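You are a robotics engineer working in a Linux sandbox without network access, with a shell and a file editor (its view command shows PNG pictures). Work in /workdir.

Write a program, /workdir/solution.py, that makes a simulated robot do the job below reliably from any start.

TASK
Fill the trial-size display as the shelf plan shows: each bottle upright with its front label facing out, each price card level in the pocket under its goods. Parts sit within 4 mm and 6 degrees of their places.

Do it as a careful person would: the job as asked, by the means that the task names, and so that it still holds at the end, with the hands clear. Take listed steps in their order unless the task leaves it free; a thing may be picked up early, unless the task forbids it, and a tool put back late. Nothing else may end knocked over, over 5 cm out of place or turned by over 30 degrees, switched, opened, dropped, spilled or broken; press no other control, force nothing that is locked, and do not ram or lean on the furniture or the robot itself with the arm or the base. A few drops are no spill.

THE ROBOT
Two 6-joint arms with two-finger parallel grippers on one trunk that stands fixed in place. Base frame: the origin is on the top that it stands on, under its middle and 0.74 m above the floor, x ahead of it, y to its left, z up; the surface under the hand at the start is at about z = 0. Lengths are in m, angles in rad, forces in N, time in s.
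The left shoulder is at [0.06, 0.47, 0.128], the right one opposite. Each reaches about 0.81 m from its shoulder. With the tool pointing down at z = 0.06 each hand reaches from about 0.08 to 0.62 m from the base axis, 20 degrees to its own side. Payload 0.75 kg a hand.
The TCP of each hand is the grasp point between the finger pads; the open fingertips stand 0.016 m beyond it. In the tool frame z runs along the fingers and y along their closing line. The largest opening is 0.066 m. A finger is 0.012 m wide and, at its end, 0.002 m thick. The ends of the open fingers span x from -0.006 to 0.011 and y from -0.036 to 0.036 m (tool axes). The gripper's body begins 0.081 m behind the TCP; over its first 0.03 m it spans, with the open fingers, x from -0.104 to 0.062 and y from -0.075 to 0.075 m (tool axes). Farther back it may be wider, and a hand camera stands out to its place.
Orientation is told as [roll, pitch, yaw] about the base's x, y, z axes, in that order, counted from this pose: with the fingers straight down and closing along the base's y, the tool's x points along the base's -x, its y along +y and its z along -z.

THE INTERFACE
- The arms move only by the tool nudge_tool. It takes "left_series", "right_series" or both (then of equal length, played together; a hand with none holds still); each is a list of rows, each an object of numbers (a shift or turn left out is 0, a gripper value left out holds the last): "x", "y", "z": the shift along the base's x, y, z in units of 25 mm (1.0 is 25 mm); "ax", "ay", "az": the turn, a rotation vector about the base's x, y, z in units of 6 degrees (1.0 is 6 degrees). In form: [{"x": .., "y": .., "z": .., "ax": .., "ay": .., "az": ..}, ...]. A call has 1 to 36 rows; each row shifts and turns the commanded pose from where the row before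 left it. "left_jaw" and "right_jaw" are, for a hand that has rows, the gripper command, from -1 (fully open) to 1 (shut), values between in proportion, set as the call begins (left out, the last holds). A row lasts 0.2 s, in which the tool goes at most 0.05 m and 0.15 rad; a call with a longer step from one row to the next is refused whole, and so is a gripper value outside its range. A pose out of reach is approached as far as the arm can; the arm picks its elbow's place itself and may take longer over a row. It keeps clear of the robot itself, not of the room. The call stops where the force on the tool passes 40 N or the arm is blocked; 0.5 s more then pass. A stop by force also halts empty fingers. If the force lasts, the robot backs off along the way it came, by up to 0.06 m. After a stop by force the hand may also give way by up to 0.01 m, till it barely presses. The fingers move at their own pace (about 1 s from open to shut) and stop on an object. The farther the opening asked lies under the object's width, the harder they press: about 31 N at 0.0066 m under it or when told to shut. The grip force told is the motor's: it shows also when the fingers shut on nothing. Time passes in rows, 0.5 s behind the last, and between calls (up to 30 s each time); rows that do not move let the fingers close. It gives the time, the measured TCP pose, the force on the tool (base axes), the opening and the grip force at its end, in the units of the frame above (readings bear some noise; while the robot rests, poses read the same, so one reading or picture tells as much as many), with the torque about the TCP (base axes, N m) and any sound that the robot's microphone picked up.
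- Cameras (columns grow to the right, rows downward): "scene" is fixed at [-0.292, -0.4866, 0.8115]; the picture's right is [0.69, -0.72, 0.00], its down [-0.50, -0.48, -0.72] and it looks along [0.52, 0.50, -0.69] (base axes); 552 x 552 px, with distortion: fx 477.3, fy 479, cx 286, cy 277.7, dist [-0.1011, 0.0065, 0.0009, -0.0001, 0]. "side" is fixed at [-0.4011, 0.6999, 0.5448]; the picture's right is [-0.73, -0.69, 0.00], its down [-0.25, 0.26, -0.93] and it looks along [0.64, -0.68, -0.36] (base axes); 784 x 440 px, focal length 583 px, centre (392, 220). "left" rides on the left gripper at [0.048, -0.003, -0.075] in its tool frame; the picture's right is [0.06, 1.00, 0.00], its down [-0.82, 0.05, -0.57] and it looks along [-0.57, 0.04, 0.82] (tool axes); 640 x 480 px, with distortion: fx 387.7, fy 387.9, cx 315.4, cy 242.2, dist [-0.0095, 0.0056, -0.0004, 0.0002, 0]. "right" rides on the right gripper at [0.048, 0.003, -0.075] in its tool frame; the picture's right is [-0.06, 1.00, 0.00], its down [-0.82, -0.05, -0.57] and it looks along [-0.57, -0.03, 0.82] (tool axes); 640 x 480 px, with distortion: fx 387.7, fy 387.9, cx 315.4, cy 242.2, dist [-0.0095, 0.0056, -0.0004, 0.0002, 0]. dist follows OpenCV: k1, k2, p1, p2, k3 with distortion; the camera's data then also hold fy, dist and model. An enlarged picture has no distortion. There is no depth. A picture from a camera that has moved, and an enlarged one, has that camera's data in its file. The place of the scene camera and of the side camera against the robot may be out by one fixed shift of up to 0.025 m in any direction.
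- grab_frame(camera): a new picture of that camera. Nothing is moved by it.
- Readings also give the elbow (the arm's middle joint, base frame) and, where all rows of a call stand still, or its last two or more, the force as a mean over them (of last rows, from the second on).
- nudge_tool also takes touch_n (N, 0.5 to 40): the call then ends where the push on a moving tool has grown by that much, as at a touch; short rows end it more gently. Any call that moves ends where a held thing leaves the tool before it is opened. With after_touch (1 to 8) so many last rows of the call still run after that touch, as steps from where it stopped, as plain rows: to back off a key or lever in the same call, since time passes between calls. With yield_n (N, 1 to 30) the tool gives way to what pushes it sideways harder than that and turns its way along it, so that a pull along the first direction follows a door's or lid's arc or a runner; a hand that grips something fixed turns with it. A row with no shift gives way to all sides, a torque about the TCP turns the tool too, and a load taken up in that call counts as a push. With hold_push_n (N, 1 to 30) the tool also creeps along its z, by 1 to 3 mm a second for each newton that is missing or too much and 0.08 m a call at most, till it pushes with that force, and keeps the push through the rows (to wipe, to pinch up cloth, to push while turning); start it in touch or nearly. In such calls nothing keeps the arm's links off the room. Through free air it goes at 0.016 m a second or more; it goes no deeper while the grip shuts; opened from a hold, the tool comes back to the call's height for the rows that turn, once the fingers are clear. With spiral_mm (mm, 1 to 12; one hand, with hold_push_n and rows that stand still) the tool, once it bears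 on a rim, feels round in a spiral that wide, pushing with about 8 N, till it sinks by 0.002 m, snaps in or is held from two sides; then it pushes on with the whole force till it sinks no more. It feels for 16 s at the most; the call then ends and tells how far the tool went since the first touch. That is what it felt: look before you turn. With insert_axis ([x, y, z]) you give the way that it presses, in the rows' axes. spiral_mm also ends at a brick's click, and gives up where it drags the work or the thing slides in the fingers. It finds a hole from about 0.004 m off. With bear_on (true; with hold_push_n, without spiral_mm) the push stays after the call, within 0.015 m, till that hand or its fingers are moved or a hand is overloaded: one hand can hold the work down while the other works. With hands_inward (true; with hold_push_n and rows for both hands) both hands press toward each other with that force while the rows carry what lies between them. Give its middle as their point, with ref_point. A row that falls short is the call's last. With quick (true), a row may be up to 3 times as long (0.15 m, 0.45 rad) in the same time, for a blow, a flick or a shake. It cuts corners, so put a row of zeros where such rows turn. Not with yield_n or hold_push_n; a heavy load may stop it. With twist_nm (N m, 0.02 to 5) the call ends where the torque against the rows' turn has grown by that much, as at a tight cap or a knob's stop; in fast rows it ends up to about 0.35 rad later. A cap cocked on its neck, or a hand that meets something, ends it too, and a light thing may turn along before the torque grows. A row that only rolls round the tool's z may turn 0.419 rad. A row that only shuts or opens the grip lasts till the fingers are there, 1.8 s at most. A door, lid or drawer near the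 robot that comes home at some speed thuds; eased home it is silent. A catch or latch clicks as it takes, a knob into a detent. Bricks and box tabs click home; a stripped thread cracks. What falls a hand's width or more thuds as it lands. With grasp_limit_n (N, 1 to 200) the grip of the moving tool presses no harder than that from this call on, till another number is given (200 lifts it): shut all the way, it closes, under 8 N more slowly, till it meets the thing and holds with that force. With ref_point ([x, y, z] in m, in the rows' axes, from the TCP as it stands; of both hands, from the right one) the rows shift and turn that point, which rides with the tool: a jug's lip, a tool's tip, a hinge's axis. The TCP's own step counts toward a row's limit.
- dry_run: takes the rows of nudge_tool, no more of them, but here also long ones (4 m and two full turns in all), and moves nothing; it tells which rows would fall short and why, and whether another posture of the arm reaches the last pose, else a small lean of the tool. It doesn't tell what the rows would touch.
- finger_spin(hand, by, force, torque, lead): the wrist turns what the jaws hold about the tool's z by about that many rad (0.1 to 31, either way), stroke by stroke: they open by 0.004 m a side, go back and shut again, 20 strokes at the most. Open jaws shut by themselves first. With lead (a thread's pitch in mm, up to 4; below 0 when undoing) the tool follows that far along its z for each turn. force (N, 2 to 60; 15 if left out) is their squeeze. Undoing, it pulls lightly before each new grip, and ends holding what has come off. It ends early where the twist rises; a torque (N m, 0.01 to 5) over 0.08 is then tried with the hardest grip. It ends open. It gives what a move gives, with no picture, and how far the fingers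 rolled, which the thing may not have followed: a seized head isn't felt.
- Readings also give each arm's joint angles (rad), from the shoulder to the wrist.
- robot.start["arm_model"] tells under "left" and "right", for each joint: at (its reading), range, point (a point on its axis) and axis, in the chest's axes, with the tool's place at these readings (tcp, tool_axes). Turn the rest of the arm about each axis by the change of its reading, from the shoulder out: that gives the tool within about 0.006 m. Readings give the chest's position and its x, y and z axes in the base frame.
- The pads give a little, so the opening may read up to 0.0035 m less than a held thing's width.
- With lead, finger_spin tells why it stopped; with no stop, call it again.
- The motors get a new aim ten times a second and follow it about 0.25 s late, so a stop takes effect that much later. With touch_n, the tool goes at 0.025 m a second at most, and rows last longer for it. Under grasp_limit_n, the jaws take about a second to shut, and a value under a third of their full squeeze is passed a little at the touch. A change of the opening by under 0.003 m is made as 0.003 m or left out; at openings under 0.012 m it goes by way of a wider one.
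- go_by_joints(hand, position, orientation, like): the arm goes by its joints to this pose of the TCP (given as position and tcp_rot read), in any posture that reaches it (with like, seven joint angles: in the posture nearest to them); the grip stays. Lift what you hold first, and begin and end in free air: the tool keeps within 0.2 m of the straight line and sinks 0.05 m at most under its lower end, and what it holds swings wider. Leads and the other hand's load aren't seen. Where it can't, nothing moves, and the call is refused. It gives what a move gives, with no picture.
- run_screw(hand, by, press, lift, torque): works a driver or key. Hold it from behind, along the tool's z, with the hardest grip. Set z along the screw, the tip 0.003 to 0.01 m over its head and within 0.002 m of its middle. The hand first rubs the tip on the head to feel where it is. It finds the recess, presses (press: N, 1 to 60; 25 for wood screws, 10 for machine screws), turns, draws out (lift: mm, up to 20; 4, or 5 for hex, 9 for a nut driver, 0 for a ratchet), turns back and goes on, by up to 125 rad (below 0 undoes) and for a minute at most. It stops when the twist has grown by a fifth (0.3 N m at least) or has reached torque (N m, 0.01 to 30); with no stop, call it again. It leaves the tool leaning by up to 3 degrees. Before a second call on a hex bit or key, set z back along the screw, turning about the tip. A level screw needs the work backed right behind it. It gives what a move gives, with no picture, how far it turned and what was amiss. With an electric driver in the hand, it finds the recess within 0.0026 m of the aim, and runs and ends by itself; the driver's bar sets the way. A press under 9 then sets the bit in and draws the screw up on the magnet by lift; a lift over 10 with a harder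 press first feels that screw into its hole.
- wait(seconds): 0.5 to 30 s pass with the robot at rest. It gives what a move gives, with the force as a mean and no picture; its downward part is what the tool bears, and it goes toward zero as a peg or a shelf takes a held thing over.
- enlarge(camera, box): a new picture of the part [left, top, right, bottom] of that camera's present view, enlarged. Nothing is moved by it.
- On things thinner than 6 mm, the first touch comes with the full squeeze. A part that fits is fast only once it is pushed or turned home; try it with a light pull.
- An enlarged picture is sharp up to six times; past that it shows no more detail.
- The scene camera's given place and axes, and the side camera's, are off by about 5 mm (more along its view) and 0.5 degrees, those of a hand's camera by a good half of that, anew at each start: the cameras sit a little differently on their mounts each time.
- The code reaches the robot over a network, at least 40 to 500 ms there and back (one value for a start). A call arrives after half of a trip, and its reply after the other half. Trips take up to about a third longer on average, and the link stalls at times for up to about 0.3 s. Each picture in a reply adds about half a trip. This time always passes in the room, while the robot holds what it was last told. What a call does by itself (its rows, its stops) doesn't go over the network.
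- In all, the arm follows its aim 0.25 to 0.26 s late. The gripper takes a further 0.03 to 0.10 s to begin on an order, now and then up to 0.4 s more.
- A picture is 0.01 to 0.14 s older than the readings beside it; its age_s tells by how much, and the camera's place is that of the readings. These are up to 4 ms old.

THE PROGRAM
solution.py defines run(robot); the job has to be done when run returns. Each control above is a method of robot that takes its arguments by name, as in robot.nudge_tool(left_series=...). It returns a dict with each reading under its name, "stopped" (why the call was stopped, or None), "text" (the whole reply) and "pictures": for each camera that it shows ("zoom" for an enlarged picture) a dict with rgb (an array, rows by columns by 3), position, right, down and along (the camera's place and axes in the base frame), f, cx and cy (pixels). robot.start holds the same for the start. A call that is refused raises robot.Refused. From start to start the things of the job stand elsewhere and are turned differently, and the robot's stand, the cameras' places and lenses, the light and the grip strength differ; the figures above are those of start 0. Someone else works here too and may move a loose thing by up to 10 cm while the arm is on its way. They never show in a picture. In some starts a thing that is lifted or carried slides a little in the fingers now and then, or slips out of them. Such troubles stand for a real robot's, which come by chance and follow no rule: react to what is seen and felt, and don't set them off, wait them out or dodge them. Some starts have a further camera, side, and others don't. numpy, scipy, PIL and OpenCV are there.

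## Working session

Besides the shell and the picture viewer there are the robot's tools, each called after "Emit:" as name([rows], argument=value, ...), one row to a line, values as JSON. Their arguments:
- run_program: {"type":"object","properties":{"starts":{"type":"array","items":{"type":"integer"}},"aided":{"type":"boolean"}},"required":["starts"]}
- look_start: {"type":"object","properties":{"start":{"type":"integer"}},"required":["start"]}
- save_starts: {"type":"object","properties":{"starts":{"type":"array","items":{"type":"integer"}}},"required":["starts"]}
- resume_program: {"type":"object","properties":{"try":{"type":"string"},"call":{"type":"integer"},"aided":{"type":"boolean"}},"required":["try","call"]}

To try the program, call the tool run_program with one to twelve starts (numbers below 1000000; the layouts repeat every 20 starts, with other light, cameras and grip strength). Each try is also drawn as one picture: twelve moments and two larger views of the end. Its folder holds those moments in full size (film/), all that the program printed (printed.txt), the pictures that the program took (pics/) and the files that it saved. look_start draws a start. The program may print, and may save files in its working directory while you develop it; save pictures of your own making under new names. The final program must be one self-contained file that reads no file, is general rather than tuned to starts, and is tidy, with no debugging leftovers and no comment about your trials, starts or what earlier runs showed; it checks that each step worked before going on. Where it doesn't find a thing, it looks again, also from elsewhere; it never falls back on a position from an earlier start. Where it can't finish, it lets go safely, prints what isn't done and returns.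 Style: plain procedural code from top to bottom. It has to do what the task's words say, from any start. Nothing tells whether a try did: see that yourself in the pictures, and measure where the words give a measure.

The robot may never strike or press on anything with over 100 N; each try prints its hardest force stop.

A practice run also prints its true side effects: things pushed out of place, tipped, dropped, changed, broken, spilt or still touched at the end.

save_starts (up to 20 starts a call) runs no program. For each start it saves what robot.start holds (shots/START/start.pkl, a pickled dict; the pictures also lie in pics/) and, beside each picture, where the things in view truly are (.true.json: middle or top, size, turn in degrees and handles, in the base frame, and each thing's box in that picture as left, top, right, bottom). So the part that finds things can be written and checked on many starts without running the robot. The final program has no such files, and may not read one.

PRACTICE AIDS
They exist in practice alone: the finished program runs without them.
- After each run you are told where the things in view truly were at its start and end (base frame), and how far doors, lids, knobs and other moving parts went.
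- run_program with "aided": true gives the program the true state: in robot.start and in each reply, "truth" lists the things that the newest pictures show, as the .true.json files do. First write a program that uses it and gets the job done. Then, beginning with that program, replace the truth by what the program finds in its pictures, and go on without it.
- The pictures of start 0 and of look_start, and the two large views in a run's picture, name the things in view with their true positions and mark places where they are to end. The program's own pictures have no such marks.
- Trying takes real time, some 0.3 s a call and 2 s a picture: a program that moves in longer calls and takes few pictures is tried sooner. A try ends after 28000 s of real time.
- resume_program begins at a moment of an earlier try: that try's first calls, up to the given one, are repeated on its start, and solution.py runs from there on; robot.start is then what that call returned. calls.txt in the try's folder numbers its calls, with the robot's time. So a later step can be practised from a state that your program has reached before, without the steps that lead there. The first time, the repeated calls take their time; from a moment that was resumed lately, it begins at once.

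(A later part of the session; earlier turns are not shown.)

```bash
cd /workdir; cat src/e_motion.py src/f_looking.py
```

```text
# ---------------------------------------------------------------- keeping clear

def chain(start, end, radii):
    """Balls of these radii (mm), evenly spread from start to end."""
    points = np.moveaxis(np.linspace(start, end, len(radii)), 0, -2)
    return np.concatenate([points, np.broadcast_to(np.array(radii)[:, None] * MM, points.shape[:-1] + (1,))], -1)


def moved_balls(T, balls):
    points = apply(T, balls[:, :3])
    return np.concatenate([points, np.broadcast_to(balls[:, 3:], points.shape[:-1] + (1,))], -1)


HAND_BALLS = np.vstack([balls_at(grid([-4, 19], np.linspace(-58, 58, 6), [-97]), 20),
                        balls_at([(-80, 0, -108), (-45, 0, -110), (50, 0, -84), (0, 0, -140)], [34, 28, 16, 38])])
ROBOT_BALLS = np.vstack([chain((0, 0, .02), (-.005, 0, .08), [58, 45]), chain((-.015, 0, .13), (-.14, 0, .63), [30] * 12),
                         *[chain(shoulder * [1, 1, -.2], shoulder, [115, 70, 60]) for shoulder in SHOULDERS.values()]])


def hand_balls(gap):
    fingers = [(x, side * (gap / 2 / MM + y), z, radius) for side in (-1, 1)
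               for x, y, z, radius in ((4, 1.5, 11, 5.5), (5, 2.5, 1, 8), (5, 4, -14, 11), (6, 7, -34, 15), (7, 11, -60, 20))]
    return np.vstack([np.array(fingers) * MM, HAND_BALLS])


def arm_balls(arm, q, gap):
    elbow, wrist, _ = elbow_and_wrist(arm.name, q + arm.errors[:6])
    links = chain(wrist + arm.errors[6:9], elbow + arm.errors[6:9], [48, 45, 38, 32, 35, 45, 68])
    return np.concatenate([moved_balls(true_tool(arm, q), hand_balls(gap)), links], -2)


def robot_balls(arms):
    balls = [ROBOT_BALLS]
    for arm in arms:
        shoulder, q = SHOULDERS[arm.name] + arm.errors[6:9], arm.q + arm.errors[:6]
        corner = shoulder + about(2, q[0]) @ about(1, q[1]) @ (UPPER_ARM * UP)
        balls += [arm_balls(arm, arm.q, arm.gap), chain(shoulder, corner, [40, 38, 36, 36, 36, 36, 40, 50])]
    return np.vstack(balls)


def room_around(balls, boxes, others):
    """For each set of balls, its least distance from the top, from the boxes and from the other balls."""
    frames, corners = boxes
    flat = balls.reshape(-1, 4).astype(np.float32)
    nearest = flat[:, 2].copy()
    for frame, (low, high) in zip(frames.astype(np.float32), corners.astype(np.float32)):
        local = frame[:3, :3] @ flat[:, :3].T + frame[:3, 3:]
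        outside = np.maximum(np.maximum(low[:, None] - local, local - high[:, None]), 0)
        nearest = np.minimum(nearest, np.sqrt((outside * outside).sum(0)))
    squares = (flat[:, :3] ** 2).sum(1)[:, None] - 2 * flat[:, :3] @ others[:, :3].T + (others[:, :3] ** 2).sum(1)
    nearest = np.minimum(nearest, (np.sqrt(abs(squares)) - others[:, 3]).min(1))
    return (nearest - flat[:, 3]).reshape(balls.shape[:-1]).min(-1)


def solids(world, but=None):
    return [thing for thing in world.fixtures + world.parts if thing is not but]


def obstacles(world, but=None):
    return box_set(solids(world, but) + world.no_go)


def clearance(world, arm, q):
    """How much room the arm and what it holds would have at each of these joint readings."""
    balls = arm_balls(arm, q, arm.gap)
    if arm.held:
        balls = np.concatenate([balls, moved_balls(true_tool(arm, q) @ arm.grip, arm.held.model.balls)], -2)
    return room_around(balls, obstacles(world, arm.held), robot_balls([other_arm(world, arm)]))


def other_arm(world, arm):
    return world.arms[world.arms[0] is arm]


def play(q):
    """How far the joints are from the ends of their ranges."""
    return np.minimum(q - JOINT_RANGES[:, 0], JOINT_RANGES[:, 1] - q).min(-1)


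def joint_line(start, end):
    return np.linspace(start, end, int(length((end - start) * LEVERS) / .012) + 3)


def toll(room):
    """How many times its length a way counts where it leaves this much room."""
    return 1 + (1.3 * MARGIN / np.maximum(room, 2 * MM)) ** 3


def waypoints(arm, ends, count):
    """Joint readings, scattered over the space between and round these two, through which a way might lead."""
    tools = true_tool(arm, ends)
    low, high = tools[:, :3, 3].min(0) - (.22, .12, .03), tools[:, :3, 3].max(0) + (.08, .12, .2)
    between = true_tool(arm, ends[0] + rng.random((count, 1)) * (ends[1] - ends[0]))
    between[:, :3, 3] = rng.uniform(low, high, (count, 3))
    close = [nudged(tool, rng.normal(size=(count // 12, 6)) * [.025, .025, .025, .06, .06, .1] + [0, 0, .04, 0, 0, 0]) for tool in tools]
    above = [raised(tool, np.arange(.02, .2, .02)) for tool in tools]
    q = readings_for(arm, np.vstack([nudged(between, rng.normal(size=(count, 6)) * [0, 0, 0, .2, .2, .25]), *close, *above]))
    return q[play(q) > 0]


def cheapest_way(nodes, pairs, guesses, cost, hop):
    """The cheapest way from the first node to the second over these pairs, whose guessed costs are checked as needed."""
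    costs, checked = dict(zip(map(tuple, np.sort(pairs)), guesses)), set()
    for _ in range(400):
        graph = csr_matrix((np.fromiter(costs.values(), float) + hop, np.transpose(list(costs))), (len(nodes),) * 2)
        distances, previous = dijkstra(graph, False, 1, return_predecessors=True)
        if distances[0] > 1e5:
            break
        way = [0]
        while way[-1] != 1:
            way.append(previous[way[-1]])
        fresh = {(min(pair), max(pair)) for pair in zip(way, way[1:])} - checked
        if not fresh:
            return nodes[way]
        costs.update({pair: cost(*nodes[list(pair)]) for pair in fresh})
        checked |= fresh
    return None


def route(world, arm, goal):
    """Joint readings that lead from where the arm is to goal, by a way that is short and roomy."""
    ends = np.array([arm.q, goal])
    room = clearance(world, arm, ends)
    if room[1] < -6 * MM or play(goal) < -.1:
        raise Trouble('the %s arm cannot get there' % arm.name)

    def least(q, margin, widening):
        return np.minimum((room - 2 * MM + widening * length((q[:, None] - ends) * LEVERS)).min(1), margin)

    def cost(start, end):
        q = joint_line(start, end)
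        gaps = clearance(world, arm, q)
        return length((end - start) * LEVERS) * toll(gaps).mean() + 1e6 * (gaps < least(q, 6 * MM, .05)).any()

    direct = joint_line(*ends)
    if (clearance(world, arm, direct) > least(direct, 2 * MARGIN, .3)).all():
        return [goal]
    for count in (2500, 6000, 12000):
        nodes = waypoints(arm, ends, count)
        gaps = clearance(world, arm, nodes)
        free = gaps > least(nodes, 6 * MM, .05)
        nodes, tolls = np.vstack([ends, nodes[free]]), toll(np.r_[room, gaps[free]])
        spans, neighbours = cKDTree(nodes * LEVERS).query(nodes * LEVERS, range(2, min(len(nodes), 16) + 1))
        pairs = np.column_stack([np.repeat(np.arange(len(nodes)), neighbours.shape[1]), neighbours.ravel()])
        way = cheapest_way(nodes, pairs, spans.ravel() * tolls[pairs].mean(1), cost, .005)
        if way is not None:
            way = np.vstack([ends, way[1:-1]])
            pairs = np.column_stack(np.triu_indices(len(way), 1))
            return cheapest_way(way, pairs, length((way[pairs[:, 0]] - way[pairs[:, 1]]) * LEVERS), cost, .08)[1:]
    raise Trouble('no free way for the %s arm' % arm.name)


# ---------------------------------------------------------------- moving

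def take_readings(world, reply):
    for arm in world.arms:
        arm.q, arm.gap = joints_for(arm.name, read_tool(reply, arm.name)), reply[arm.name + '_finger_gap']
        if arm.held:
            arm.held.T = true_tool(arm, arm.q) @ arm.grip


def command(world, arm, rows, **options):
    reply = world.robot.nudge_tool(**{arm.name + '_series': rows}, **options)
    take_readings(world, reply)
    if reply['stopped'] or any('out of reach' in key for key in reply):
        arm.aim, arm.sag = read_tool(reply, arm.name), USUAL_SAG
        raise Trouble('the %s arm stopped: %s' % (arm.name, reply['stopped'] or 'out of reach'))


def drive(world, arm, path, speed):
    """Ease the arm along these closely spaced joint readings, leading each joint by its sag and its friction."""
    tools = tool_for(arm.name, path)
    steps = offset(tools[1:], tools[:-1])
    marks = np.r_[0, np.cumsum(np.maximum(length(steps[:, :3]) / .032, length(steps[:, 3:]) / .1))]
    order = np.arange(int(marks[-1] / speed) + 3)
    shares = np.cumsum(np.minimum(np.minimum(order + 1, len(order) - order), 3))
    q, slack, aims, rows = arm.q, 0, [], []
    for mark in shares / shares[-1] * marks[-1]:
        last, q = q, np.array([np.interp(mark, marks, joint) for joint in path.T])
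        slack = np.clip(slack + (q - last) / .002, -1, 1)
        aims.append(q + arm.sag + FRICTION * slack)
    for aim in tool_for(arm.name, np.array(aims + aims[-1:] * 3 + [q + arm.sag])):
        step, arm.aim = offset(aim, arm.aim), aim
        parts = int(max(length(step[:3]) / .048, length(step[3:]) / .14)) + 1
        rows += [dict(zip(('x', 'y', 'z', 'ax', 'ay', 'az'), map(float, step / parts / ROW_UNITS)))] * parts
    for first in range(0, len(rows), 36):
        command(world, arm, rows[first:first + 36])
    arm.sag = np.clip(arm.sag + (q - arm.q) * np.clip(marks[-1] / 3, .55, .9), -.06, .06)


def travel(world, arm, T):
    arm.fix = pose()
    for q in route(world, arm, readings_for(arm, T)):
        path = np.linspace(arm.q, q, 40)
        drive(world, arm, path, np.clip(clearance(world, arm, path).min() / .035, .3, .7 if arm.held else .9))


def glide(world, arm, T, speed=.25):
    """Move the tool in a straight line."""
    now = true_tool(arm, arm.q)
    path = readings_for(arm, nudged(now, np.outer(np.linspace(0, 1, 12), offset(T, now))))
    if play(path[-1]) < min(-.12, play(arm.q)):
        raise Trouble('out of the %s arm\'s reach' % arm.name)
    drive(world, arm, path, speed)


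def settle(world, arm, T, within=.8 * MM):
    """Bring the tool to this pose, and correct what the soft joints leave over."""
    for _ in range(6):
        miss = offset(T, true_tool(arm, arm.q))
        if max(length(miss[:3]), .1 * length(miss[3:])) < within:
            break
        glide(world, arm, T)


def set_fingers(world, arm, gap):
    command(world, arm, [{}] * 3, **{arm.name + '_jaw': float(1 - 2 * gap / OPEN)})


# ---------------------------------------------------------------- looking

def make_camera(picture, arm):
    view = make_view(picture)
    bend = picture['dist'][0] if picture.get('dist') is not None else 0
    return Record(T=view.T, focal=view.focal, centre=view.centre, free=view.free, bend=bend, arm=arm,
                  covariance=spread(2, 2, .4, .4) if arm else spread(25, 25, 1, 1))


def blank_view(world, name):
    """What this camera has in view, without a picture."""
    camera = world.cameras[name]
    arm = camera.arm
    view = Record(name=name, T=true_camera(arm, arm.q) if arm else camera.T, focal=camera.focal, centre=camera.centre,
                  free=camera.free.copy(), balls=robot_balls([each for each in world.arms if each is not arm]))
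    if arm:
        mask_fingers(view, arm)
    return view


def take(world, name, middle=None, radius=0):
    """A new picture from this camera, enlarged to the ball round middle if that is given."""
    camera = world.cameras[name]
    size, arm, share = np.array(camera.free.shape[::-1]), camera.arm, 1
    if arm:
        take_readings(world, world.robot.wait(seconds=.5))
    blank = blank_view(world, name)
    if middle is not None:
        local = (middle - blank.T[:3, 3]) @ blank.T[:3, :3]
        flat = local[:2] / max(local[2], .01)
        share = max(2 * radius * camera.focal[0] / max(local[2], .01) / size.min(), 1 / 6)
    if share < .8:
        centre = flat * max(1 + camera.bend * flat @ flat, .8) * camera.focal + camera.centre
        corner = np.clip(centre - share * size / 2, 0, size - share * size)
        reply = world.robot.enlarge(camera=name, box=[int(edge) for edge in np.r_[corner, corner + share * size]])
    else:
        reply = world.robot.grab_frame(camera=name)
    view = make_view(reply['pictures']['zoom' if share < .8 else name])
    if arm:
        view.q = arm.q
        mask_fingers(view, arm)
    view.name, view.T, view.balls, view.covariance = name, blank.T, blank.balls, camera.covariance
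    return view


def vantage(world, arm, targets):
    """A tool pose from which this arm's camera has a good view of these points (rows of point and normal)."""
    points, normals, count = targets[:, :3], targets[:, 3:6], 4000
    eyes = rng.uniform((-.08, -.2, .13), (.55, .6, .42), (count, 3)) * [1, arm.side, 1]
    rays = points.mean(0) - eyes
    axes = pointing(np.arctan2(rays[:, 1], rays[:, 0]) + rng.normal(0, .08, count),
                    np.arccos(-unit(rays)[:, 2]) - rng.uniform(18, 45, count) * DEG)
    q = readings_for(arm, pose(eyes - axes @ arm.mount[:3, 3], axes))
    q = q[(play(q) > .08) & (length(rays) > .17)]
    q = q[clearance(world, arm, q) > MARGIN + 12 * MM]
    other = other_arm(world, arm)
    q = q[room_around(arm_balls(arm, q, arm.gap), box_set([]), arm_balls(other, other.q, other.gap)) > 55 * MM]
    if not len(q):
        raise Trouble('the %s arm has nowhere to look from' % arm.name)
    cameras = true_camera(arm, q)
    rays = cameras[:, None, :3, 3] - points
    worth = np.clip((unit(rays) * normals).sum(-1), 0, .8) / np.sqrt(length(rays) + .1)
    view, boxes, best = blank_view(world, arm.name), box_set(solids(world)), (-1, 0)
    for k in np.argsort(-worth.sum(1))[:200]:
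        view.T = cameras[k]
        lifted = points + 7 * MM * unit(rays[k])
        best = max(best, (worth[k] @ in_sight(view, lifted, boxes) / (1 + .1 * length((q[k] - arm.q) * LEVERS)), k))
    return true_tool(arm, q[best[1]])


def parking(arm):
    return pose((.14, arm.side * .5, .33), pointing(-1.1 * arm.side, .15))


def park(world, arm):
    if length(offset(true_tool(arm, arm.q), parking(arm))[:3]) > .04:
        travel(world, arm, parking(arm))


def learn(world, view):
    """Take a camera pose that was measured against the display into the calibration."""
    camera = world.cameras[view.name]
    if camera.arm:
        camera.arm.sightings.append((view.q, view.T, view.covariance))
        calibrate(camera.arm)
    else:
        camera.T, camera.covariance = view.T, view.covariance + spread(.5, .5, .05, .05)


def find_display(display, views):
    seeds = standing(np.arange(.15, .6, .02), np.arange(-.4, .4, .02), np.arange(-30, 31, 6) * DEG)
    display.T = search(colour_judge(display.model.spots, views), seeds, 3, .06, spread(12, 0, 0, 3))[0][0]


def survey(world):
    """Look the top over from above with every camera, find the display, and calibrate on it."""
    display = world.display
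    for arm in world.arms:
        travel(world, arm, parking(arm))
    views = [take(world, name) for name in world.cameras]
    find_display(display, views)
    for arm in world.arms:
        for x, y, z, azimuth, pitch in LOOKOUTS:
            y = max(y + arm.side * display.T[1, 3], INNERMOST)
            travel(world, arm, pose((x, arm.side * y, z), pointing(arm.side * azimuth, pitch)))
            views.append(take(world, arm.name))
        park(world, arm)
        own = [view for view in views if view.name == arm.name]
        find_mount(arm, own)
        for view in own:
            view.T = true_camera(arm, view.q)
    find_display(display, views)
    guesses, weights = [], []
    for view in views:
        told = view.T
        view.sure = search_camera(view, display, []) > .42
        guesses.append(offset(told @ inverse(view.T) @ display.T, display.T))
        weights.append([1, 1, 1, 1, 1, 1 if world.cameras[view.name].arm else 30])
    for view, guess in zip(views, guesses):
        view.sure &= length((guess - np.median(guesses, 0))[:2]) < .07
    sure = [view.sure for view in views]
    if sum(sure) < 3:
        raise Trouble('the display is not to be found')
    rough = display.T
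    display.T = nudged(rough, np.average(np.array(guesses)[sure], 0, np.array(weights)[sure]) * [1, 1, 0, 0, 0, 1])
    for view in compress(views, sure):
        view.T = display.T @ inverse(rough) @ view.T
        learn(world, view)
        view.covariance = view.covariance + spread(.5, .5, .05, .05)
    for view in views:
        if not view.sure:
            camera = world.cameras[view.name]
            view.T, view.covariance = true_camera(camera.arm, view.q) if camera.arm else camera.T, 4 * camera.covariance
    return views
```

```bash
cd /workdir; cat src/g_parts.py
```

```text
# ---------------------------------------------------------------- finding and measuring the parts

CONVINCING, PLAIN = .5, .7
# Round the display, in mm: its clear pockets, the wall behind it and the strip on the right where other work stands.
NO_GO = [[(-77, -180, 0), (-68, 180, 41)], [(320, -900, 0), (600, 900, 900)], [(-500, -900, 0), (500, -405, 100)]]
# A lane's three places, in the order in which they are filled: sort, x and z in mm.
ROWS = [('card', -72.7, 11.3), ('bottle', 43.9, 71.2), ('bottle', -24.1, 41)]


def is_card(part):
    return part.sort == 'card'


def middle_of(part):
    return apply(part.T, part.model.middle)[0]


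def surface_of(thing, count=36):
    """Rows of point, normal and colour, spread over the thing, in the base frame."""
    rows = thing.model.spots[::len(thing.model.spots) // count + 1]
    return np.hstack([apply(thing.T, rows[:, :3]), rows[:, 3:6] @ thing.T[:3, :3].T, rows[:, 6:]])


def shown(rows, view, boxes):
    """Which of these rows of point and normal face the camera and are in its sight."""
    return ((unit(view.T[:3, 3] - rows[:, :3]) * rows[:, 3:6]).sum(1) > .2) & in_sight(view, rows[:, :3], boxes)


def colour_score(thing, views, boxes):
    """How well the pictures have the thing's colours where it should show."""
    rows = surface_of(thing, 200)
    values = np.concatenate([look_up(colour_maps(view)[0], seen[:, 6].astype(int), apply(inverse(view.T), seen[:, :3]), view)
                             for view in views for seen in [rows[shown(rows, view, boxes)]]])
    return values.sum() / (np.count_nonzero(values) + 8)


def front_out(bottle, views, boxes):
    """How surely a bottle's front label is on the side where its pose has it; below 0 for the other way round."""
    evidence, axis = 0, bottle.T[:3, 2]
    for view in views:
        for sign, (band, field) in zip((1, -1), bottle.model.bands):
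            band, field = apply(bottle.T, band), apply(bottle.T, field)
            ray = view.T[:3, 3] - band.mean(0)
            normals = unit(np.cross(np.gradient(band.reshape(4, -1, 3), axis=1).reshape(-1, 3), axis))
            facing = normals @ unit(ray) * np.sign(((band - middle_of(bottle)) * normals).sum(1))
            seen = (facing > .3) & in_sight(view, band, boxes) & in_sight(view, field, boxes)
            if seen.sum() > 7:
                dark, light = [sample(view.rgb, project(view, points[None, seen])).mean() for points in (band, field)]
                sharpness = min(view.focal[0] / length(ray) * facing[seen].mean() / 700, 1)
                evidence += sign * seen.mean() * sharpness * np.clip((.7 - dark / (light + 1)) / .2, -1, 1)
    return evidence


def refit(world, part, views, start, expected, covariance):
    """A stand-in for the part, fitted to the pictures from the pose start on, and scored by how well it suits them."""
    others = solids(world, part)
    boxes = box_set(others)
    for view in views:
        colour_maps(view)
    found = Record(model=part.model, T=start, views=[Record(**vars(view)) for view in views])
    fit([found], found.views, [(found, expected, covariance)] + [(view, view.T, view.covariance) for view in found.views],
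        (5, 3, 2, 1.3, .8), others)
    found.colours = colour_score(found, found.views, boxes)
    found.front = 0 if is_card(part) else front_out(found, found.views, boxes)
    found.score = .5 * quality(found) / part.model.crisp + .5 * found.colours + .1 * np.tanh(found.front)
    if not is_card(part) and not has_room(world, part, found.T[None])[0]:
        found.score = 0
    return found


def has_room(world, part, poses):
    """In which of these poses the bottle would not be inside something else."""
    core = balls_at([(0, 0, 25), (0, 0, 80)], 0)
    return room_around(moved_balls(poses, core), obstacles(world, part), ROBOT_BALLS) > 11 * MM


def at_rest(part, T):
    """How far a part at rest may be from the pose T in which it was roughly found."""
    return spread(3, 2, 2, 1.5) if is_card(part) else spread(8, .7, .5, 12) if T[2, 2] > .97 else spread(8, 2, 15, 10)


def turned_round(T):
    return T @ pose(axes=about(2, np.pi))


def best_of(findings):
    return max(findings, key=lambda found: found.score, default=Record(score=0))


def hunt(world, bottle, views, seeds, scatter):
    """The most convincing pose of the bottle that the pictures offer near these seeds."""
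    best = best_of([])
    for T, colours in search(colour_judge(bottle.model.spots, views), seeds[has_room(world, bottle, seeds)], 6, .04, scatter):
        if colours > max(best.score - .6, 0):
            starts = [T, turned_round(T)]
            best = best_of([best] + [refit(world, bottle, views, start, start, at_rest(bottle, start)) for start in starts])
    return best


def lying(part, x, y):
    """Poses in which the bottle lies on the top with its middle on this grid."""
    depth, width, _ = part.model.boxes[0, 1]
    rolls = np.arange(0, 180, 45) * DEG if width - depth < MM else [0]
    rests = [pose(depth * UP, about(1, np.pi / 2) @ about(2, roll)) @ pose(-part.model.middle[0]) for roll in rolls]
    return np.vstack([standing(x, y, np.arange(0, 360, 20) * DEG) @ rest for rest in rests])


def on_steps(world, poses):
    """These poses, raised where they are over a step of the display."""
    x, y, _ = apply(inverse(world.display.T), poses[:, :3, 3]).T
    return raised(poses, sum(z * MM * (abs(x - middle * MM) < 34 * MM) for _, middle, z in ROWS[1:]) * (abs(y) < .18))


def find_bottle(world, bottle, views, near=None):
    """Look for the bottle, standing or lying, all over the top or round near."""
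    low, high = ((.03, -.56), (.63, .6)) if near is None else (near[:2] - .14, near[:2] + .14)
    x, y = [np.arange(a, b, .012) for a, b in zip(low, high)]
    found = hunt(world, bottle, views, on_steps(world, standing(x, y, np.arange(0, 180, 30) * DEG)), spread(7, 0, 0, 12))
    if found.score < PLAIN:
        found = best_of([found, hunt(world, bottle, views, lying(bottle, x[::2], y[::2]), spread(10, 0, 0, 8))])
    return found


def find_card(world, card, views):
    """Look for a card that stands, perhaps askew, in the rail or in a pocket."""
    y, z, roll = grid(np.arange(-.2, .2, .006), np.arange(0, .031, .006), np.arange(-30, 31, 7.5) * DEG).T
    shifts = pose(np.c_[0 * y, y, z], about(0, roll))
    seeds = np.vstack([world.rail.T @ pose(4 * MM * UP) @ shifts, world.display.T @ pose(np.array([ROWS[0][1], 0, ROWS[0][2]]) * MM) @ shifts])
    scatter = np.diag(np.square([MM, 3 * MM, 3 * MM, 4 * DEG, DEG, 0]))
    offers = search(colour_judge(np.vstack([card.model.spots, card.model.patch]), views), seeds, 4, .03, scatter)
    found = [refit_widely(world, card, views, T, spread(3, 3, 4, 1.5), 3) for T, _ in offers]
    return best_of([each for each in found if colour_score(Record(T=each.T, model=Record(spots=card.model.patch)), each.views, box_set([])) > .2])


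def refit_widely(world, part, views, expected, covariance, tries=5):
    """The best of several fits that start at and round the expected pose."""
    steps = rng.multivariate_normal(np.zeros(6), covariance, tries) * (np.arange(tries) > 0)[:, None]
    return best_of([refit(world, part, views, start, expected, covariance) for start in nudged(expected, steps)])


def set_right(world, view):
    """Correct the view's pose by the display, if enough of that shows in it."""
    display, told, covariance = world.display, view.T, view.covariance
    fit([display], [view], [(view, told, covariance)], [3, 2, 1.3, .8, .5], solids(world))
    if display.support[0, 0] > 300 and quality(display) < .45:
        view.T = told
        search_camera(view, display, solids(world))
        fit([display], [view], [(view, view.T, 4 * covariance)], [.8, .5], solids(world))
    if display.support[0, 1] < 40 or quality(display) < .45:
        view.T, view.covariance = told, covariance
    elif display.support[0, 1] > 120 and world.cameras[view.name].arm:
        learn(world, view)
    view.covariance = view.covariance + spread(.25, .25, .03, .03)
    return view


def look_at(world, arm, targets, radius=.2):
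    """A picture of these points from a good place for this arm's camera."""
    park(world, other_arm(world, arm))
    travel(world, arm, vantage(world, arm, targets))
    return set_right(world, take(world, arm.name, targets[:, :3].mean(0), radius))


def pictures_of(world, part, arm):
    """A wide picture from this arm's camera, and enlarged ones from all others that have the part in sight."""
    rows, boxes = surface_of(part), box_set(solids(world, part))
    names = [name for name in world.cameras if name != arm.name and shown(rows, blank_view(world, name), boxes).sum() > 2]
    return [set_right(world, view) for view in [take(world, arm.name)] + [take(world, name, middle_of(part), .13) for name in names]]


def locate(world, part, views):
    """The best finding of a part at rest: where it was last seen, or else near there."""
    found = refit_widely(world, part, views, part.T, at_rest(part, part.T), 3)
    if found.front < -.2:
        found = best_of([found, refit_widely(world, part, views, turned_round(part.T), at_rest(part, part.T), 3)])
    if found.score < PLAIN:
        rival = find_card(world, part, views) if is_card(part) else find_bottle(world, part, views, part.T[:3, 3])
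        found = rival if rival.score > found.score + .05 else found
    return found


def examine(world, part, views):
    """Look at the part, from close by if need be, until it is plain where it is and which way it faces."""
    for arm in 2 * sorted(world.arms, key=lambda arm: -arm.side * part.T[1, 3]):
        found = locate(world, part, views) if views else best_of([])
        if found.score > CONVINCING:
            part.T = found.T
        if found.score > PLAIN and (is_card(part) or found.front > .4):
            break
        views = views + [look_at(world, arm, surface_of(part), .16)]
    return found.score > CONVINCING


def kinds_by_colour(world, patches, views):
    """Which kind of goods each of four patches (pose, spots) stands for by its colour; None if that isn't clear."""
    boxes = box_set([part for part in world.parts if not is_card(part)] + [world.display])
    suits = np.array([[colour_score(Record(T=T, model=Record(spots=np.c_[rows[:, :6], [COLOURS.index(spec.colour)] * len(rows)])), views, boxes)
                       for spec in BOTTLES.values()] for T, rows in patches])
    second, best = sorted(permutations(range(4)), key=lambda order: suits[range(4), order].sum())[-2:]
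    clear = suits[range(4), best].sum() - suits[range(4), second].sum() > .4
    return [list(BOTTLES)[k] for k in best] if clear else None


def find_fixture(model, views, x, scatter):
    seeds = standing(x, np.arange(-.4, .45, .015), np.arange(-30, 31, 3) * DEG)
    return Record(model=model, T=search(colour_judge(model.spots, views), seeds, 3, .05, scatter)[0][0])


def find_bottles(world, views):
    missing = [Record(name=kind + ' bottle', kind=kind, sort='bottle', model=bottle_model(spec), failures=0)
               for kind, spec in BOTTLES.items() for _ in range(2)]
    for attempt in range(6):
        for bottle in missing:
            found = find_bottle(world, bottle, views)
            if found.score > CONVINCING:
                bottle.T = found.T
                world.parts.append(bottle)
        missing = [bottle for bottle in missing if not hasattr(bottle, 'T')]
        if not missing:
            break
        for arm in world.arms:
            patch = grid((.15, .45, .3)[attempt % 3] + np.array([-.07, 0, .07]), world.display.T[1, 3] + arm.side * np.arange(.2, .4, .06), [.06])
            views.append(look_at(world, arm, np.c_[patch, np.tile(UP, (len(patch), 1))], 1))


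def find_cards(world):
    slots = world.rail.T @ pose(world.rail.model.slots)
    cards = [Record(sort='card', model=card_model(spec), T=T) for spec, T in zip(BOTTLES.values(), slots)]
    views = []
    for attempt in range(3):
        for arm, pair in zip(world.arms[::(-1) ** attempt], (cards[:2], cards[2:])):
            faces = np.vstack([surface_of(card) for card in pair])
            views.append(look_at(world, arm, faces[faces[:, 2] > .03], .11))
        found = [refit_widely(world, card, views, card.T, at_rest(card, card.T)) for card in cards]
        kinds = kinds_by_colour(world, [(each.T, each.model.patch) for each in found], views)
        if kinds and min(map(quality, found)) > .3:
            break
    for kind, each in zip(kinds or [], found):
        if quality(each) > .25:
            world.parts.append(Record(name=kind + ' card', kind=kind, sort='card', model=card_model(BOTTLES[kind]), T=each.T, failures=0))


def read_plan(world, views):
    """Work out each part's place from the order of the bottles drawn on the plan."""
    board = world.board
    drawings = [(board.T, spots(on_board(lane + np.array([0, 12, 24]), [92, 97, 102, 160, 166]), board.model.normal, 'pale'))
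                for lane in board.model.lanes]
    kinds = kinds_by_colour(world, drawings, views)
    for arm in world.arms:
        kinds = kinds or kinds_by_colour(world, drawings, [look_at(world, arm, surface_of(board), .25)])
    if not kinds:
        raise Trouble('the shelf plan cannot be read')
    for kind, y in zip(kinds, (135, 45, -45, -135)):
        for row, (sort, x, z) in enumerate(ROWS):
            world.places.append(Record(sort=sort, kind=kind, row=row, T=world.display.T @ pose(np.array([x, y, z]) * MM), part=None, tries=0))


def find_things(world, views):
    world.board = find_fixture(board_model(), views, np.arange(.3, .65, .015), spread(10, 0, 0, 3))
    world.rail = find_fixture(rail_model(), views, np.arange(.05, .5, .008), spread(8, 0, 0, 1.5))
    fit([world.rail], views, [(world.rail, world.rail.T, spread(15, .5, .1, 2))], (8, 5, 3, 2, 1.3), [world.display])
    world.fixtures = [world.display, world.board, world.rail]
    world.no_go = [Record(T=world.display.T, model=Record(boxes=np.array(NO_GO) * MM))]
    find_bottles(world, views)
    for bottle in world.parts:
        examine(world, bottle, views)
    find_cards(world)
    read_plan(world, views)
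    sides = [part.T[1, 3] for part in world.parts]
    world.span = min(sides), max(sides)
```

```bash
cd /workdir; cat src/h_job.py; cat dev/dbg.py
```

```text
# ---------------------------------------------------------------- choosing moves

EASY = 5


def hover(tool):
    """The pose from which the hand goes down to this one, and to which it backs off."""
    return raised(tool, 30 * MM) @ pose(-25 * MM * UP)


def tool_costs(world, arm, part, tools):
    """How awkward it is for the arm to have its fingers round the part at each of these tool poses; inf where it cannot."""
    q = readings_for(arm, tools)
    spare = np.min([play(readings_for(arm, poses)) for poses in (tools, hover(tools), raised(tools, part.model.lift))], 0)
    possible = (spare > 0) & (abs(tools[:, 2, 1]) < .15) & (tools[:, 2, 2] < -.45)
    costs = np.full(len(tools), np.inf)
    if possible.any():
        balls = arm_balls(arm, q[possible], part.model.opening)
        balls[:, 10:, 3] += 6 * MM
        balls[:, :4, 3] -= 4 * MM
        room = room_around(balls, obstacles(world, part), ROBOT_BALLS)
        pitch = np.arctan2(-tools[possible, 2, 0], -tools[possible, 2, 2])
        costs[possible] = np.where(room > 3 * MM, .008 / room, np.inf) + .12 / (spare[possible] + .06) + ((pitch - .05) / .45) ** 2
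    return costs


def grasp_costs(world, arm, part, T):
    return tool_costs(world, arm, part, T @ part.model.grasps)


def best_carry(world, part, starts, target):
    """The best way to carry the part to target, given each arm's costs of grasping it where it starts."""
    carries = []
    for arm, start in zip(world.arms, starts):
        costs = start + grasp_costs(world, arm, part, target) if np.isfinite(start).any() else start
        costs = costs + min(part.failures, 3) * rng.random(len(costs))
        carries.append(Record(cost=costs.min(), arm=arm, part=part, grasp=part.model.grasps[costs.argmin()], target=target))
    return min(carries, key=lambda carry: carry.cost)


def free_spots(world, part):
    """Poses, in random order, in which the bottle could stand on the top with room round it."""
    spots = standing(np.arange(.09, .56, .015), np.arange(*world.span, .015), [0])
    spots = spots[room_around(moved_balls(spots, balls_at([(0, 0, 66)], 0)), obstacles(world, part), ROBOT_BALLS) > 65 * MM]
    spots = spots[np.argsort(rng.random(len(spots)) * (.02 + abs(spots[:, 1, 3])) ** 2)]
    return spots @ pose(axes=about(2, rng.integers(24, size=len(spots)) * 15 * DEG))


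def plan(world, part, target, away_from=None):
    """The next carry that brings the part to target: straight there, or to a spot where it is taken anew.

    With away_from, the part is only put aside, clear of these points.
    """
    starts = [grasp_costs(world, arm, part, part.T) for arm in world.arms]
    best = best_carry(world, part, starts, target) if away_from is None else Record(cost=np.inf)
    if best.cost > EASY and not is_card(part) and np.isfinite(starts).any():
        spots = free_spots(world, part)
        if away_from is not None:
            spots = spots[length(spots[:, None, :3, 3] - away_from).min(1) > .17]
        for spot in np.vstack([spots[:90], spots[90::len(spots) // 30 + 1]]):
            carry = best_carry(world, part, starts, spot)
            if carry.cost < best.cost:
                onward = best_carry(world, part, [grasp_costs(world, arm, part, spot) for arm in world.arms], target).cost
                carry.cost += 2 + min(onward, 40 + 50 * abs(spot[1, 3]))
                best = min(best, carry, key=lambda each: each.cost)
    return best if np.isfinite(best.cost) else None


def miss(part, place):
    """How far the part is from the place, in shares of what is allowed."""
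    middle = part.model.boxes[:, :, 2].max() / 2
    step = offset(part.T @ pose(middle * UP), place.T @ pose(middle * UP))
    return max(length(step[:3]) / (4 * MM), length(step[3:]) / (6 * DEG))


def suited(world, place):
    """The parts that could go to this place, the nearest first."""
    taken = [other.part for other in world.places if other is not place]
    parts = [part for part in world.parts if (part.sort, part.kind) == (place.sort, place.kind) and not any(part is one for one in taken)]
    return sorted(parts, key=lambda part: length(part.T[:3, 3] - place.T[:3, 3]))


def choose(world, places):
    """The next carry and the place that it serves: cards go in first, then the back row, then the front row."""
    cards = [place for place in places if place.sort == 'card' and suited(world, place)]
    for place in cards:
        carry = plan(world, suited(world, place)[0], place.T)
        if carry and (carry.cost < 2 * EASY or place.tries):
            return carry, place
    if cards:
        points = np.array([thing.T[:3, 3] for place in cards for thing in (place, suited(world, place)[0])])
        loose = [part for part in world.parts if not is_card(part) and not any(place.part is part for place in world.places)]
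        for part in sorted(loose, key=lambda part: length(part.T[:3, 3] - points).min()):
            if length(part.T[:3, 3] - points).min() < .16:
                lane = [place for place in world.places if (place.sort, place.kind) == (part.sort, part.kind)]
                if lane[0].part is None:
                    carry = plan(world, part, lane[0].T)
                else:
                    carry = plan(world, part, lane[1].T, points)
                if carry:
                    return carry, lane[0] if lane[0].part is None else cards[0]
        return None, cards[0]
    place = min(places, key=lambda place: (place.row, place.part is None, place.tries))
    carries = [plan(world, part, place.T) for part in ([place.part] if place.part else suited(world, place))]
    return min(filter(None, carries), key=lambda carry: carry.cost, default=None), place


# ---------------------------------------------------------------- carrying

def measure(world, part, arm):
    """Find the part, which is at rest, from where the arm's hand is now."""
    found = locate(world, part, pictures_of(world, part, arm))
    if found.score < CONVINCING:
        raise Trouble('the %s is not to be seen where it was' % part.name)
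    part.T = found.T
    take_bearings(arm, found.views[0])


def holds(arm):
    return abs(arm.gap - arm.held.model.thickness) < 5 * MM


def measure_held(world, carry):
    """Find how the part sits in the fingers, and where it is."""
    arm, part = carry.arm, carry.part
    if not holds(arm):
        raise Trouble('the %s is not in the fingers' % part.name)
    views = pictures_of(world, part, arm)
    take_bearings(arm, views[0])
    tool = true_tool(arm, arm.q)
    axes = np.kron(np.eye(2), tool[:3, :3])
    play_in_hand = np.diag(np.square([3 * MM, .7 * MM, 3 * MM, .7 * DEG, 5 * DEG, .7 * DEG])) if is_card(part) else spread(4, 4, 4, 5)
    expected, covariance = tool @ inverse(carry.grasp), axes @ play_in_hand @ axes.T + views[0].covariance
    found = refit(world, part, views, tool @ arm.grip, expected, covariance)
    if found.score < PLAIN:
        swings = tool @ pose(PADS, about(1, np.arange(-63, 64, 4.5) * DEG)) @ pose(-PADS) @ inverse(carry.grasp)
        found = best_of([found] + [refit(world, part, views, T, T, covariance) for T in swings])
    if found.score < CONVINCING:
        raise Trouble('the %s is not to be seen in the fingers' % part.name)
    take_bearings(arm, found.views[0])
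    part.T, arm.grip = found.T, inverse(true_tool(arm, arm.q)) @ found.T


def pick(world, carry):
    arm, part, planned = carry.arm, carry.part, carry.part.T
    park(world, other_arm(world, arm))
    set_fingers(world, arm, OPEN)
    travel(world, arm, hover(planned @ carry.grasp))
    settle(world, arm, hover(planned @ carry.grasp), 3 * MM)
    measure(world, part, arm)
    tool, step = part.T @ carry.grasp, offset(part.T, planned)
    if length(step[:3]) > 12 * MM or length(step[3:]) > 12 * DEG:
        raise Trouble('the %s is not where it was' % part.name)
    set_fingers(world, arm, part.model.opening)
    settle(world, arm, raised(tool, 25 * MM), 2 * MM)
    settle(world, arm, raised(tool, 3 * MM), 2 * MM)
    settle(world, arm, tool)
    set_fingers(world, arm, 0)
    arm.held, arm.grip, carry.origin = part, inverse(carry.grasp), part.T
    if not holds(arm):
        raise Trouble('the fingers did not close on the %s' % part.name)
    glide(world, arm, raised(tool, part.model.lift))
    measure_held(world, carry)


def put(world, carry, target):
    arm, part, model, helper = carry.arm, carry.part, carry.part.model, other_arm(world, carry.arm)
    exact = is_card(part) or target[2, 3] > .02

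    def tool_at(height):
        return raised(target, height) @ inverse(arm.grip)

    park(world, helper)
    travel(world, arm, tool_at(model.lift))
    settle(world, arm, tool_at(model.lift), 3 * MM)
    if exact:
        travel(world, helper, vantage(world, helper, surface_of(Record(T=raised(target, model.poise), model=model))))
    measure_held(world, carry)
    for attempt in range(6):
        settle(world, arm, tool_at(model.poise))
        if exact:
            measure_held(world, carry)
            settle(world, arm, tool_at(model.poise))
        glide(world, arm, tool_at(model.dip), .1)
        measure_held(world, carry)
        step = offset(part.T, raised(target, max(model.dip, 0)))
        if length(step[:2]) < (1.5 + .25 * attempt if exact else 8) * MM and step[2] < 2.5 * MM and length(step[3:]) < 3.5 * DEG:
            break
        glide(world, arm, raised(true_tool(arm, arm.q), model.poise - model.dip))
    else:
        raise Trouble('the %s does not go where it should' % part.name)
    if is_card(part):
        glide(world, arm, tool_at(8 * MM), .1)
        glide(world, arm, tool_at(-2 * MM), .1)
    part.T = target if is_card(part) else pose(np.r_[part.T[:2, 3], target[2, 3]], about(2, heading(part.T)))
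    let_go(world, arm)
    measure(world, part, arm)


def let_go(world, arm):
    part, arm.held = arm.held, None
    set_fingers(world, arm, part.model.opening)
    tool = true_tool(arm, arm.q)
    glide(world, arm, raised(tool, 25 * MM))
    glide(world, arm, hover(tool))
    set_fingers(world, arm, OPEN)


def refuge(world, carry):
    """Where the held part can best be set down as it is gripped."""
    part = carry.part
    spots = world.rail.T @ pose(part.model.boxes[0, 0] * 0 + world.rail.model.slots) if is_card(part) else free_spots(world, part)[:300]
    spots = np.vstack([spots, carry.origin[None]])
    if is_card(part):
        others = np.array([other.T[:3, 3] for other in world.parts if other is not part])
        spots = spots[length(spots[:, None, :3, 3] - others).min(1) > .05]
    costs = tool_costs(world, carry.arm, part, spots @ inverse(carry.arm.grip)) + 10 * length(spots[:, :3, 3] - part.T[:3, 3])
    return spots[costs.argmin()]


def recover(world, carry):
    """After a mishap, get the hand empty and clear, and find out where the part is."""
    arm, part = carry.arm, carry.part
    part.failures += 1
    for _ in range(3):
        if arm.held and holds(arm):
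            try:
                glide(world, arm, raised(true_tool(arm, arm.q), 20 * MM))
                put(world, carry, refuge(world, carry))
            except Trouble as trouble:
                print(trouble)
    if arm.held:
        let_go(world, arm)
    for each in (other_arm(world, arm), arm):
        park(world, each)
    examine(world, part, [set_right(world, take(world, name)) for name in world.cameras])


def assign(world):
    for place in world.places:
        place.part = None
        place.part = next((part for part in suited(world, place) if miss(part, place) < 5), None)


def fill(world):
    while True:
        assign(world)
        places = [place for place in world.places
                  if place.tries < 8 and not (place.part and miss(place.part, place) < .55 + .05 * place.tries)]
        if not places:
            break
        carry, place = choose(world, places)
        place.tries += 1
        if carry:
            try:
                pick(world, carry)
                put(world, carry, carry.target)
            except Trouble as trouble:
                print(trouble)
                recover(world, carry)


def run(robot):
    start = robot.start
    world = Record(robot=robot, arms=[make_arm(start, name) for name in SHOULDERS], parts=[], places=[],
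                   display=Record(model=display_model(), T=pose()), fixtures=[],
                   no_go=[Record(T=pose(), model=Record(boxes=np.array([[(.1, -1, 0), (1, 1, .2)]])))])
    arms = {arm.name: arm for arm in world.arms}
    world.cameras = {name: make_camera(picture, arms.get(name)) for name, picture in start['pictures'].items()}
    views = survey(world)
    find_things(world, views)
    fill(world)
    for arm in world.arms:
        park(world, arm)


# ======== development hooks
import pickle, sys, time, traceback
LOG = []
DBG = Record(truth={}, n=0, t0=time.process_time(), time=0, out=open('log.txt', 'w'), tag='')
np.set_printoptions(linewidth=200, suppress=True, precision=1)
U6 = np.array([1e3] * 3 + [57.3] * 3)
def note(*a): print('%.0f' % DBG.time, *a, file=DBG.out, flush=True)
_print = print
def print(*a, **k):
    _print(*a, **k)
    if not k: note('PRINT', *a)
class Spy:
    def __init__(s, robot): s.robot, s.start = robot, robot.start; s.keep(robot.start)
    def keep(s, r):
        DBG.last = r; DBG.time = r.get('time', DBG.time); DBG.calls = getattr(DBG, 'calls', -1) + 1
        if r.get('pictures'): DBG.now = r.get('truth') or []
        for k in r:
            if 'sound' in k or 'heard' in k: note('SOUND', k, r[k])
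        if r.get('stopped') or any('reach' in k for k in r): note('STOP call', DBG.calls, r.get('stopped'), [(k, r[k]) for k in r if 'reach' in k or 'force' in k])
    def __getattr__(s, name):
        def call(**k):
            r = getattr(s.robot, name)(**k); s.keep(r); return r
        return call
_take = take
def take(world, name, middle=None, radius=0):
    v = _take(world, name, middle, radius); DBG.n += 1; v.n = DBG.n; v.truth = DBG.now; DBG.world = world
    cv2.imwrite('im%03d.jpg' % DBG.n, v.rgb[..., ::-1], [1, 95])
    LOG.append(dict(n=DBG.n, name=name, T=v.T, focal=v.focal, centre=v.centre, balls=v.balls, covariance=v.covariance, q=getattr(v, 'q', None), time=DBG.time,
                    free=np.packbits(v.free), truth=DBG.now, tag=DBG.tag, display=world.display.T, call=DBG.calls, view=v,
                    arms={a.name: dict(q=a.q, gap=a.gap, errors=a.errors, mount=a.mount, held=a.held and a.held.name) for a in world.arms},
                    parts=[(p.sort, p.kind, p.T) for p in world.parts], fixtures=[f.T for f in world.fixtures]))
    flush(30)
    return v
def flush(keep):
    for d in LOG[:len(LOG) - keep]:
        if 'view' in d: v = d.pop('view'); d.update(T1=v.T, cov1=v.covariance)
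_settle = settle
def settle(world, arm, T, *a):
    c = DBG.calls; m0 = offset(true_tool(arm, arm.q), T) * U6; _settle(world, arm, T, *a)
    note('      settle', DBG.calls - c, m0, offset(true_tool(arm, arm.q), T) * U6, DBG.last.get(arm.name + '_contact_force'))
_set_fingers = set_fingers
def set_fingers(world, arm, gap):
    _set_fingers(world, arm, gap); note('      fingers %.1f -> %.1f' % (gap * 1e3, arm.gap * 1e3), DBG.last[arm.name + '_gripper_force'])
_choose = choose
def choose(world, places):
    t = time.process_time(); c, p = _choose(world, places)
    if c:
        G = c.target @ c.grasp
        note('CARRY call', DBG.calls, c.part.name, c.arm.name, 'cost %.1f' % c.cost, c.part.T[:3, 3] * 1e3, '->', c.target[:3, 3] * 1e3, 'az %.0f pitch %.0f' % (heading(G) / DEG, np.arctan2(-G[2, 0], -G[2, 2]) / DEG), 'cpu %.1f' % (time.process_time() - t))
    else: note('NO CARRY', p.sort, p.kind, p.row)
    return c, p
_find_part = find_bottle
def find_bottle(world, part, views, near=None):
    t = time.process_time(); f = _find_part(world, part, views, near)
    note('  find', part.name, near is not None, describe(world, part, f, views), 'cpu %.1f' % (time.process_time() - t)); return f
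def tell(what, world, part, f, views, expected):
    if not hasattr(f, 'T'): return note(what, 'nothing')
    note(what, getattr(part, 'name', 'slot'), describe(world, part, f, views), 'moved', offset(f.T, expected) * U6, 'sd', np.sqrt(np.diag(f.covariance)) * U6, ' '.join('%s%d/%d' % (v.name[:2], b, a) for v, (a, b) in zip(views, f.support)))
_refit = refit
def refit(world, part, views, *a):
    f = _refit(world, part, views, *a); DBG.fits = getattr(DBG, 'fits', [])[-40:] + [(f, views)]; return f
_locate = locate
def locate(world, part, views):
    f = _locate(world, part, views); tell('   locate', world, part, f, views, part.T); return f
_measure_held = measure_held
def measure_held(world, carry):
    DBG.fits = []; T = carry.part.T; DBG.tag = carry.part.name + ' held'
    try: _measure_held(world, carry)
    finally:
        DBG.tag = ''
        if DBG.fits: f, views = max(DBG.fits, key=lambda e: e[0].score); tell('   held%d' % len(DBG.fits), world, carry.part, f, views, T); note('      to go', offset(f.T, carry.target) * U6)
def describe(world, part, f, views):
    if not hasattr(f, 'T'): return 'nothing'
    s = 'im%d-%d score %.2f q %.2f col %.2f front %.1f at %s %.0f tilt %.0f' % (views[0].n, views[-1].n, f.score, quality(f), f.colours, f.front, f.T[:3, 3] * 1e3, heading(f.T) / DEG, np.arccos(min(f.T[2, 2], 1)) / DEG)
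    if not hasattr(DBG, 'y0'):
        ys = [t['centre'][1] - dy for d in LOG[:12] for t in d['truth'] for k, dy in (('disinfectant price', .138), ('bathroom cleaner price', .046), ('floor cleaner price', -.046), ('toilet cleaner price', -.138)) if k in t['name']]
        if ys: DBG.y0 = np.median(ys)
    ts = [t for v in views for t in v.truth if getattr(part, 'kind', 'trial') in t['name'] and part.sort in t['name']]
    if ts and hasattr(DBG, 'y0'):
        F = world.display.T @ pose((-.3534, -DBG.y0, -.001)); mid = (inverse(F) @ f.T @ pose(part.model.middle[0]))
        t = min(ts, key=lambda t: length(mid[:3, 3] - t['centre']))
        s += ' | err %s yaw %.0f truetilt %d' % ((mid[:3, 3] - t['centre']) * 1e3, (heading(mid) / DEG - t['yaw'] - 90 + 180) % 360 - 180, t['tilt'])
    return s
_survey = survey
def survey(world):
    vs = _survey(world); note('survey', [(v.name, bool(v.sure)) for v in vs], world.display.T[:2, 3] * 1e3, '%.1f' % (heading(world.display.T) / DEG), [a.errors[:9] * 1e3 for a in world.arms]); return vs
def final(world):
    ts = {(t['name'], tuple(t['centre'])): t for n in world.cameras for t in take(world, n).truth if 'trial' in t['name']}.values()
    for p in world.places:
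        t = min([t for t in ts if p.kind in t['name'] and p.sort in t['name']], key=lambda t: abs(t['centre'][0] - (.2808, .3973, .3293)[p.row]), default=None)
        y = (inverse(world.display.T) @ p.T)[1, 3]
        note('FINAL', p.kind, p.row, 'tries', p.tries, 'miss %.2f' % (miss(p.part, p) if p.part else 99), t and (np.array(t['centre'])[:2] - [(.2808, .3973, .3293)[p.row], y + DBG.y0]) * 1e3, t and (t['centre'][2], t['yaw'] + 90, t['tilt']))
_run = run
def run(robot):
    try: _run(Spy(robot))
    except Exception: traceback.print_exc(file=sys.stdout)
    try: final(DBG.world)
    except Exception: traceback.print_exc(file=sys.stdout)
    flush(0); pickle.dump(LOG, open('log.pkl', 'wb')); print('cpu %.0f' % (time.process_time() - DBG.t0), 'pics', DBG.n, 'calls', DBG.calls, 'time', DBG.time)
```

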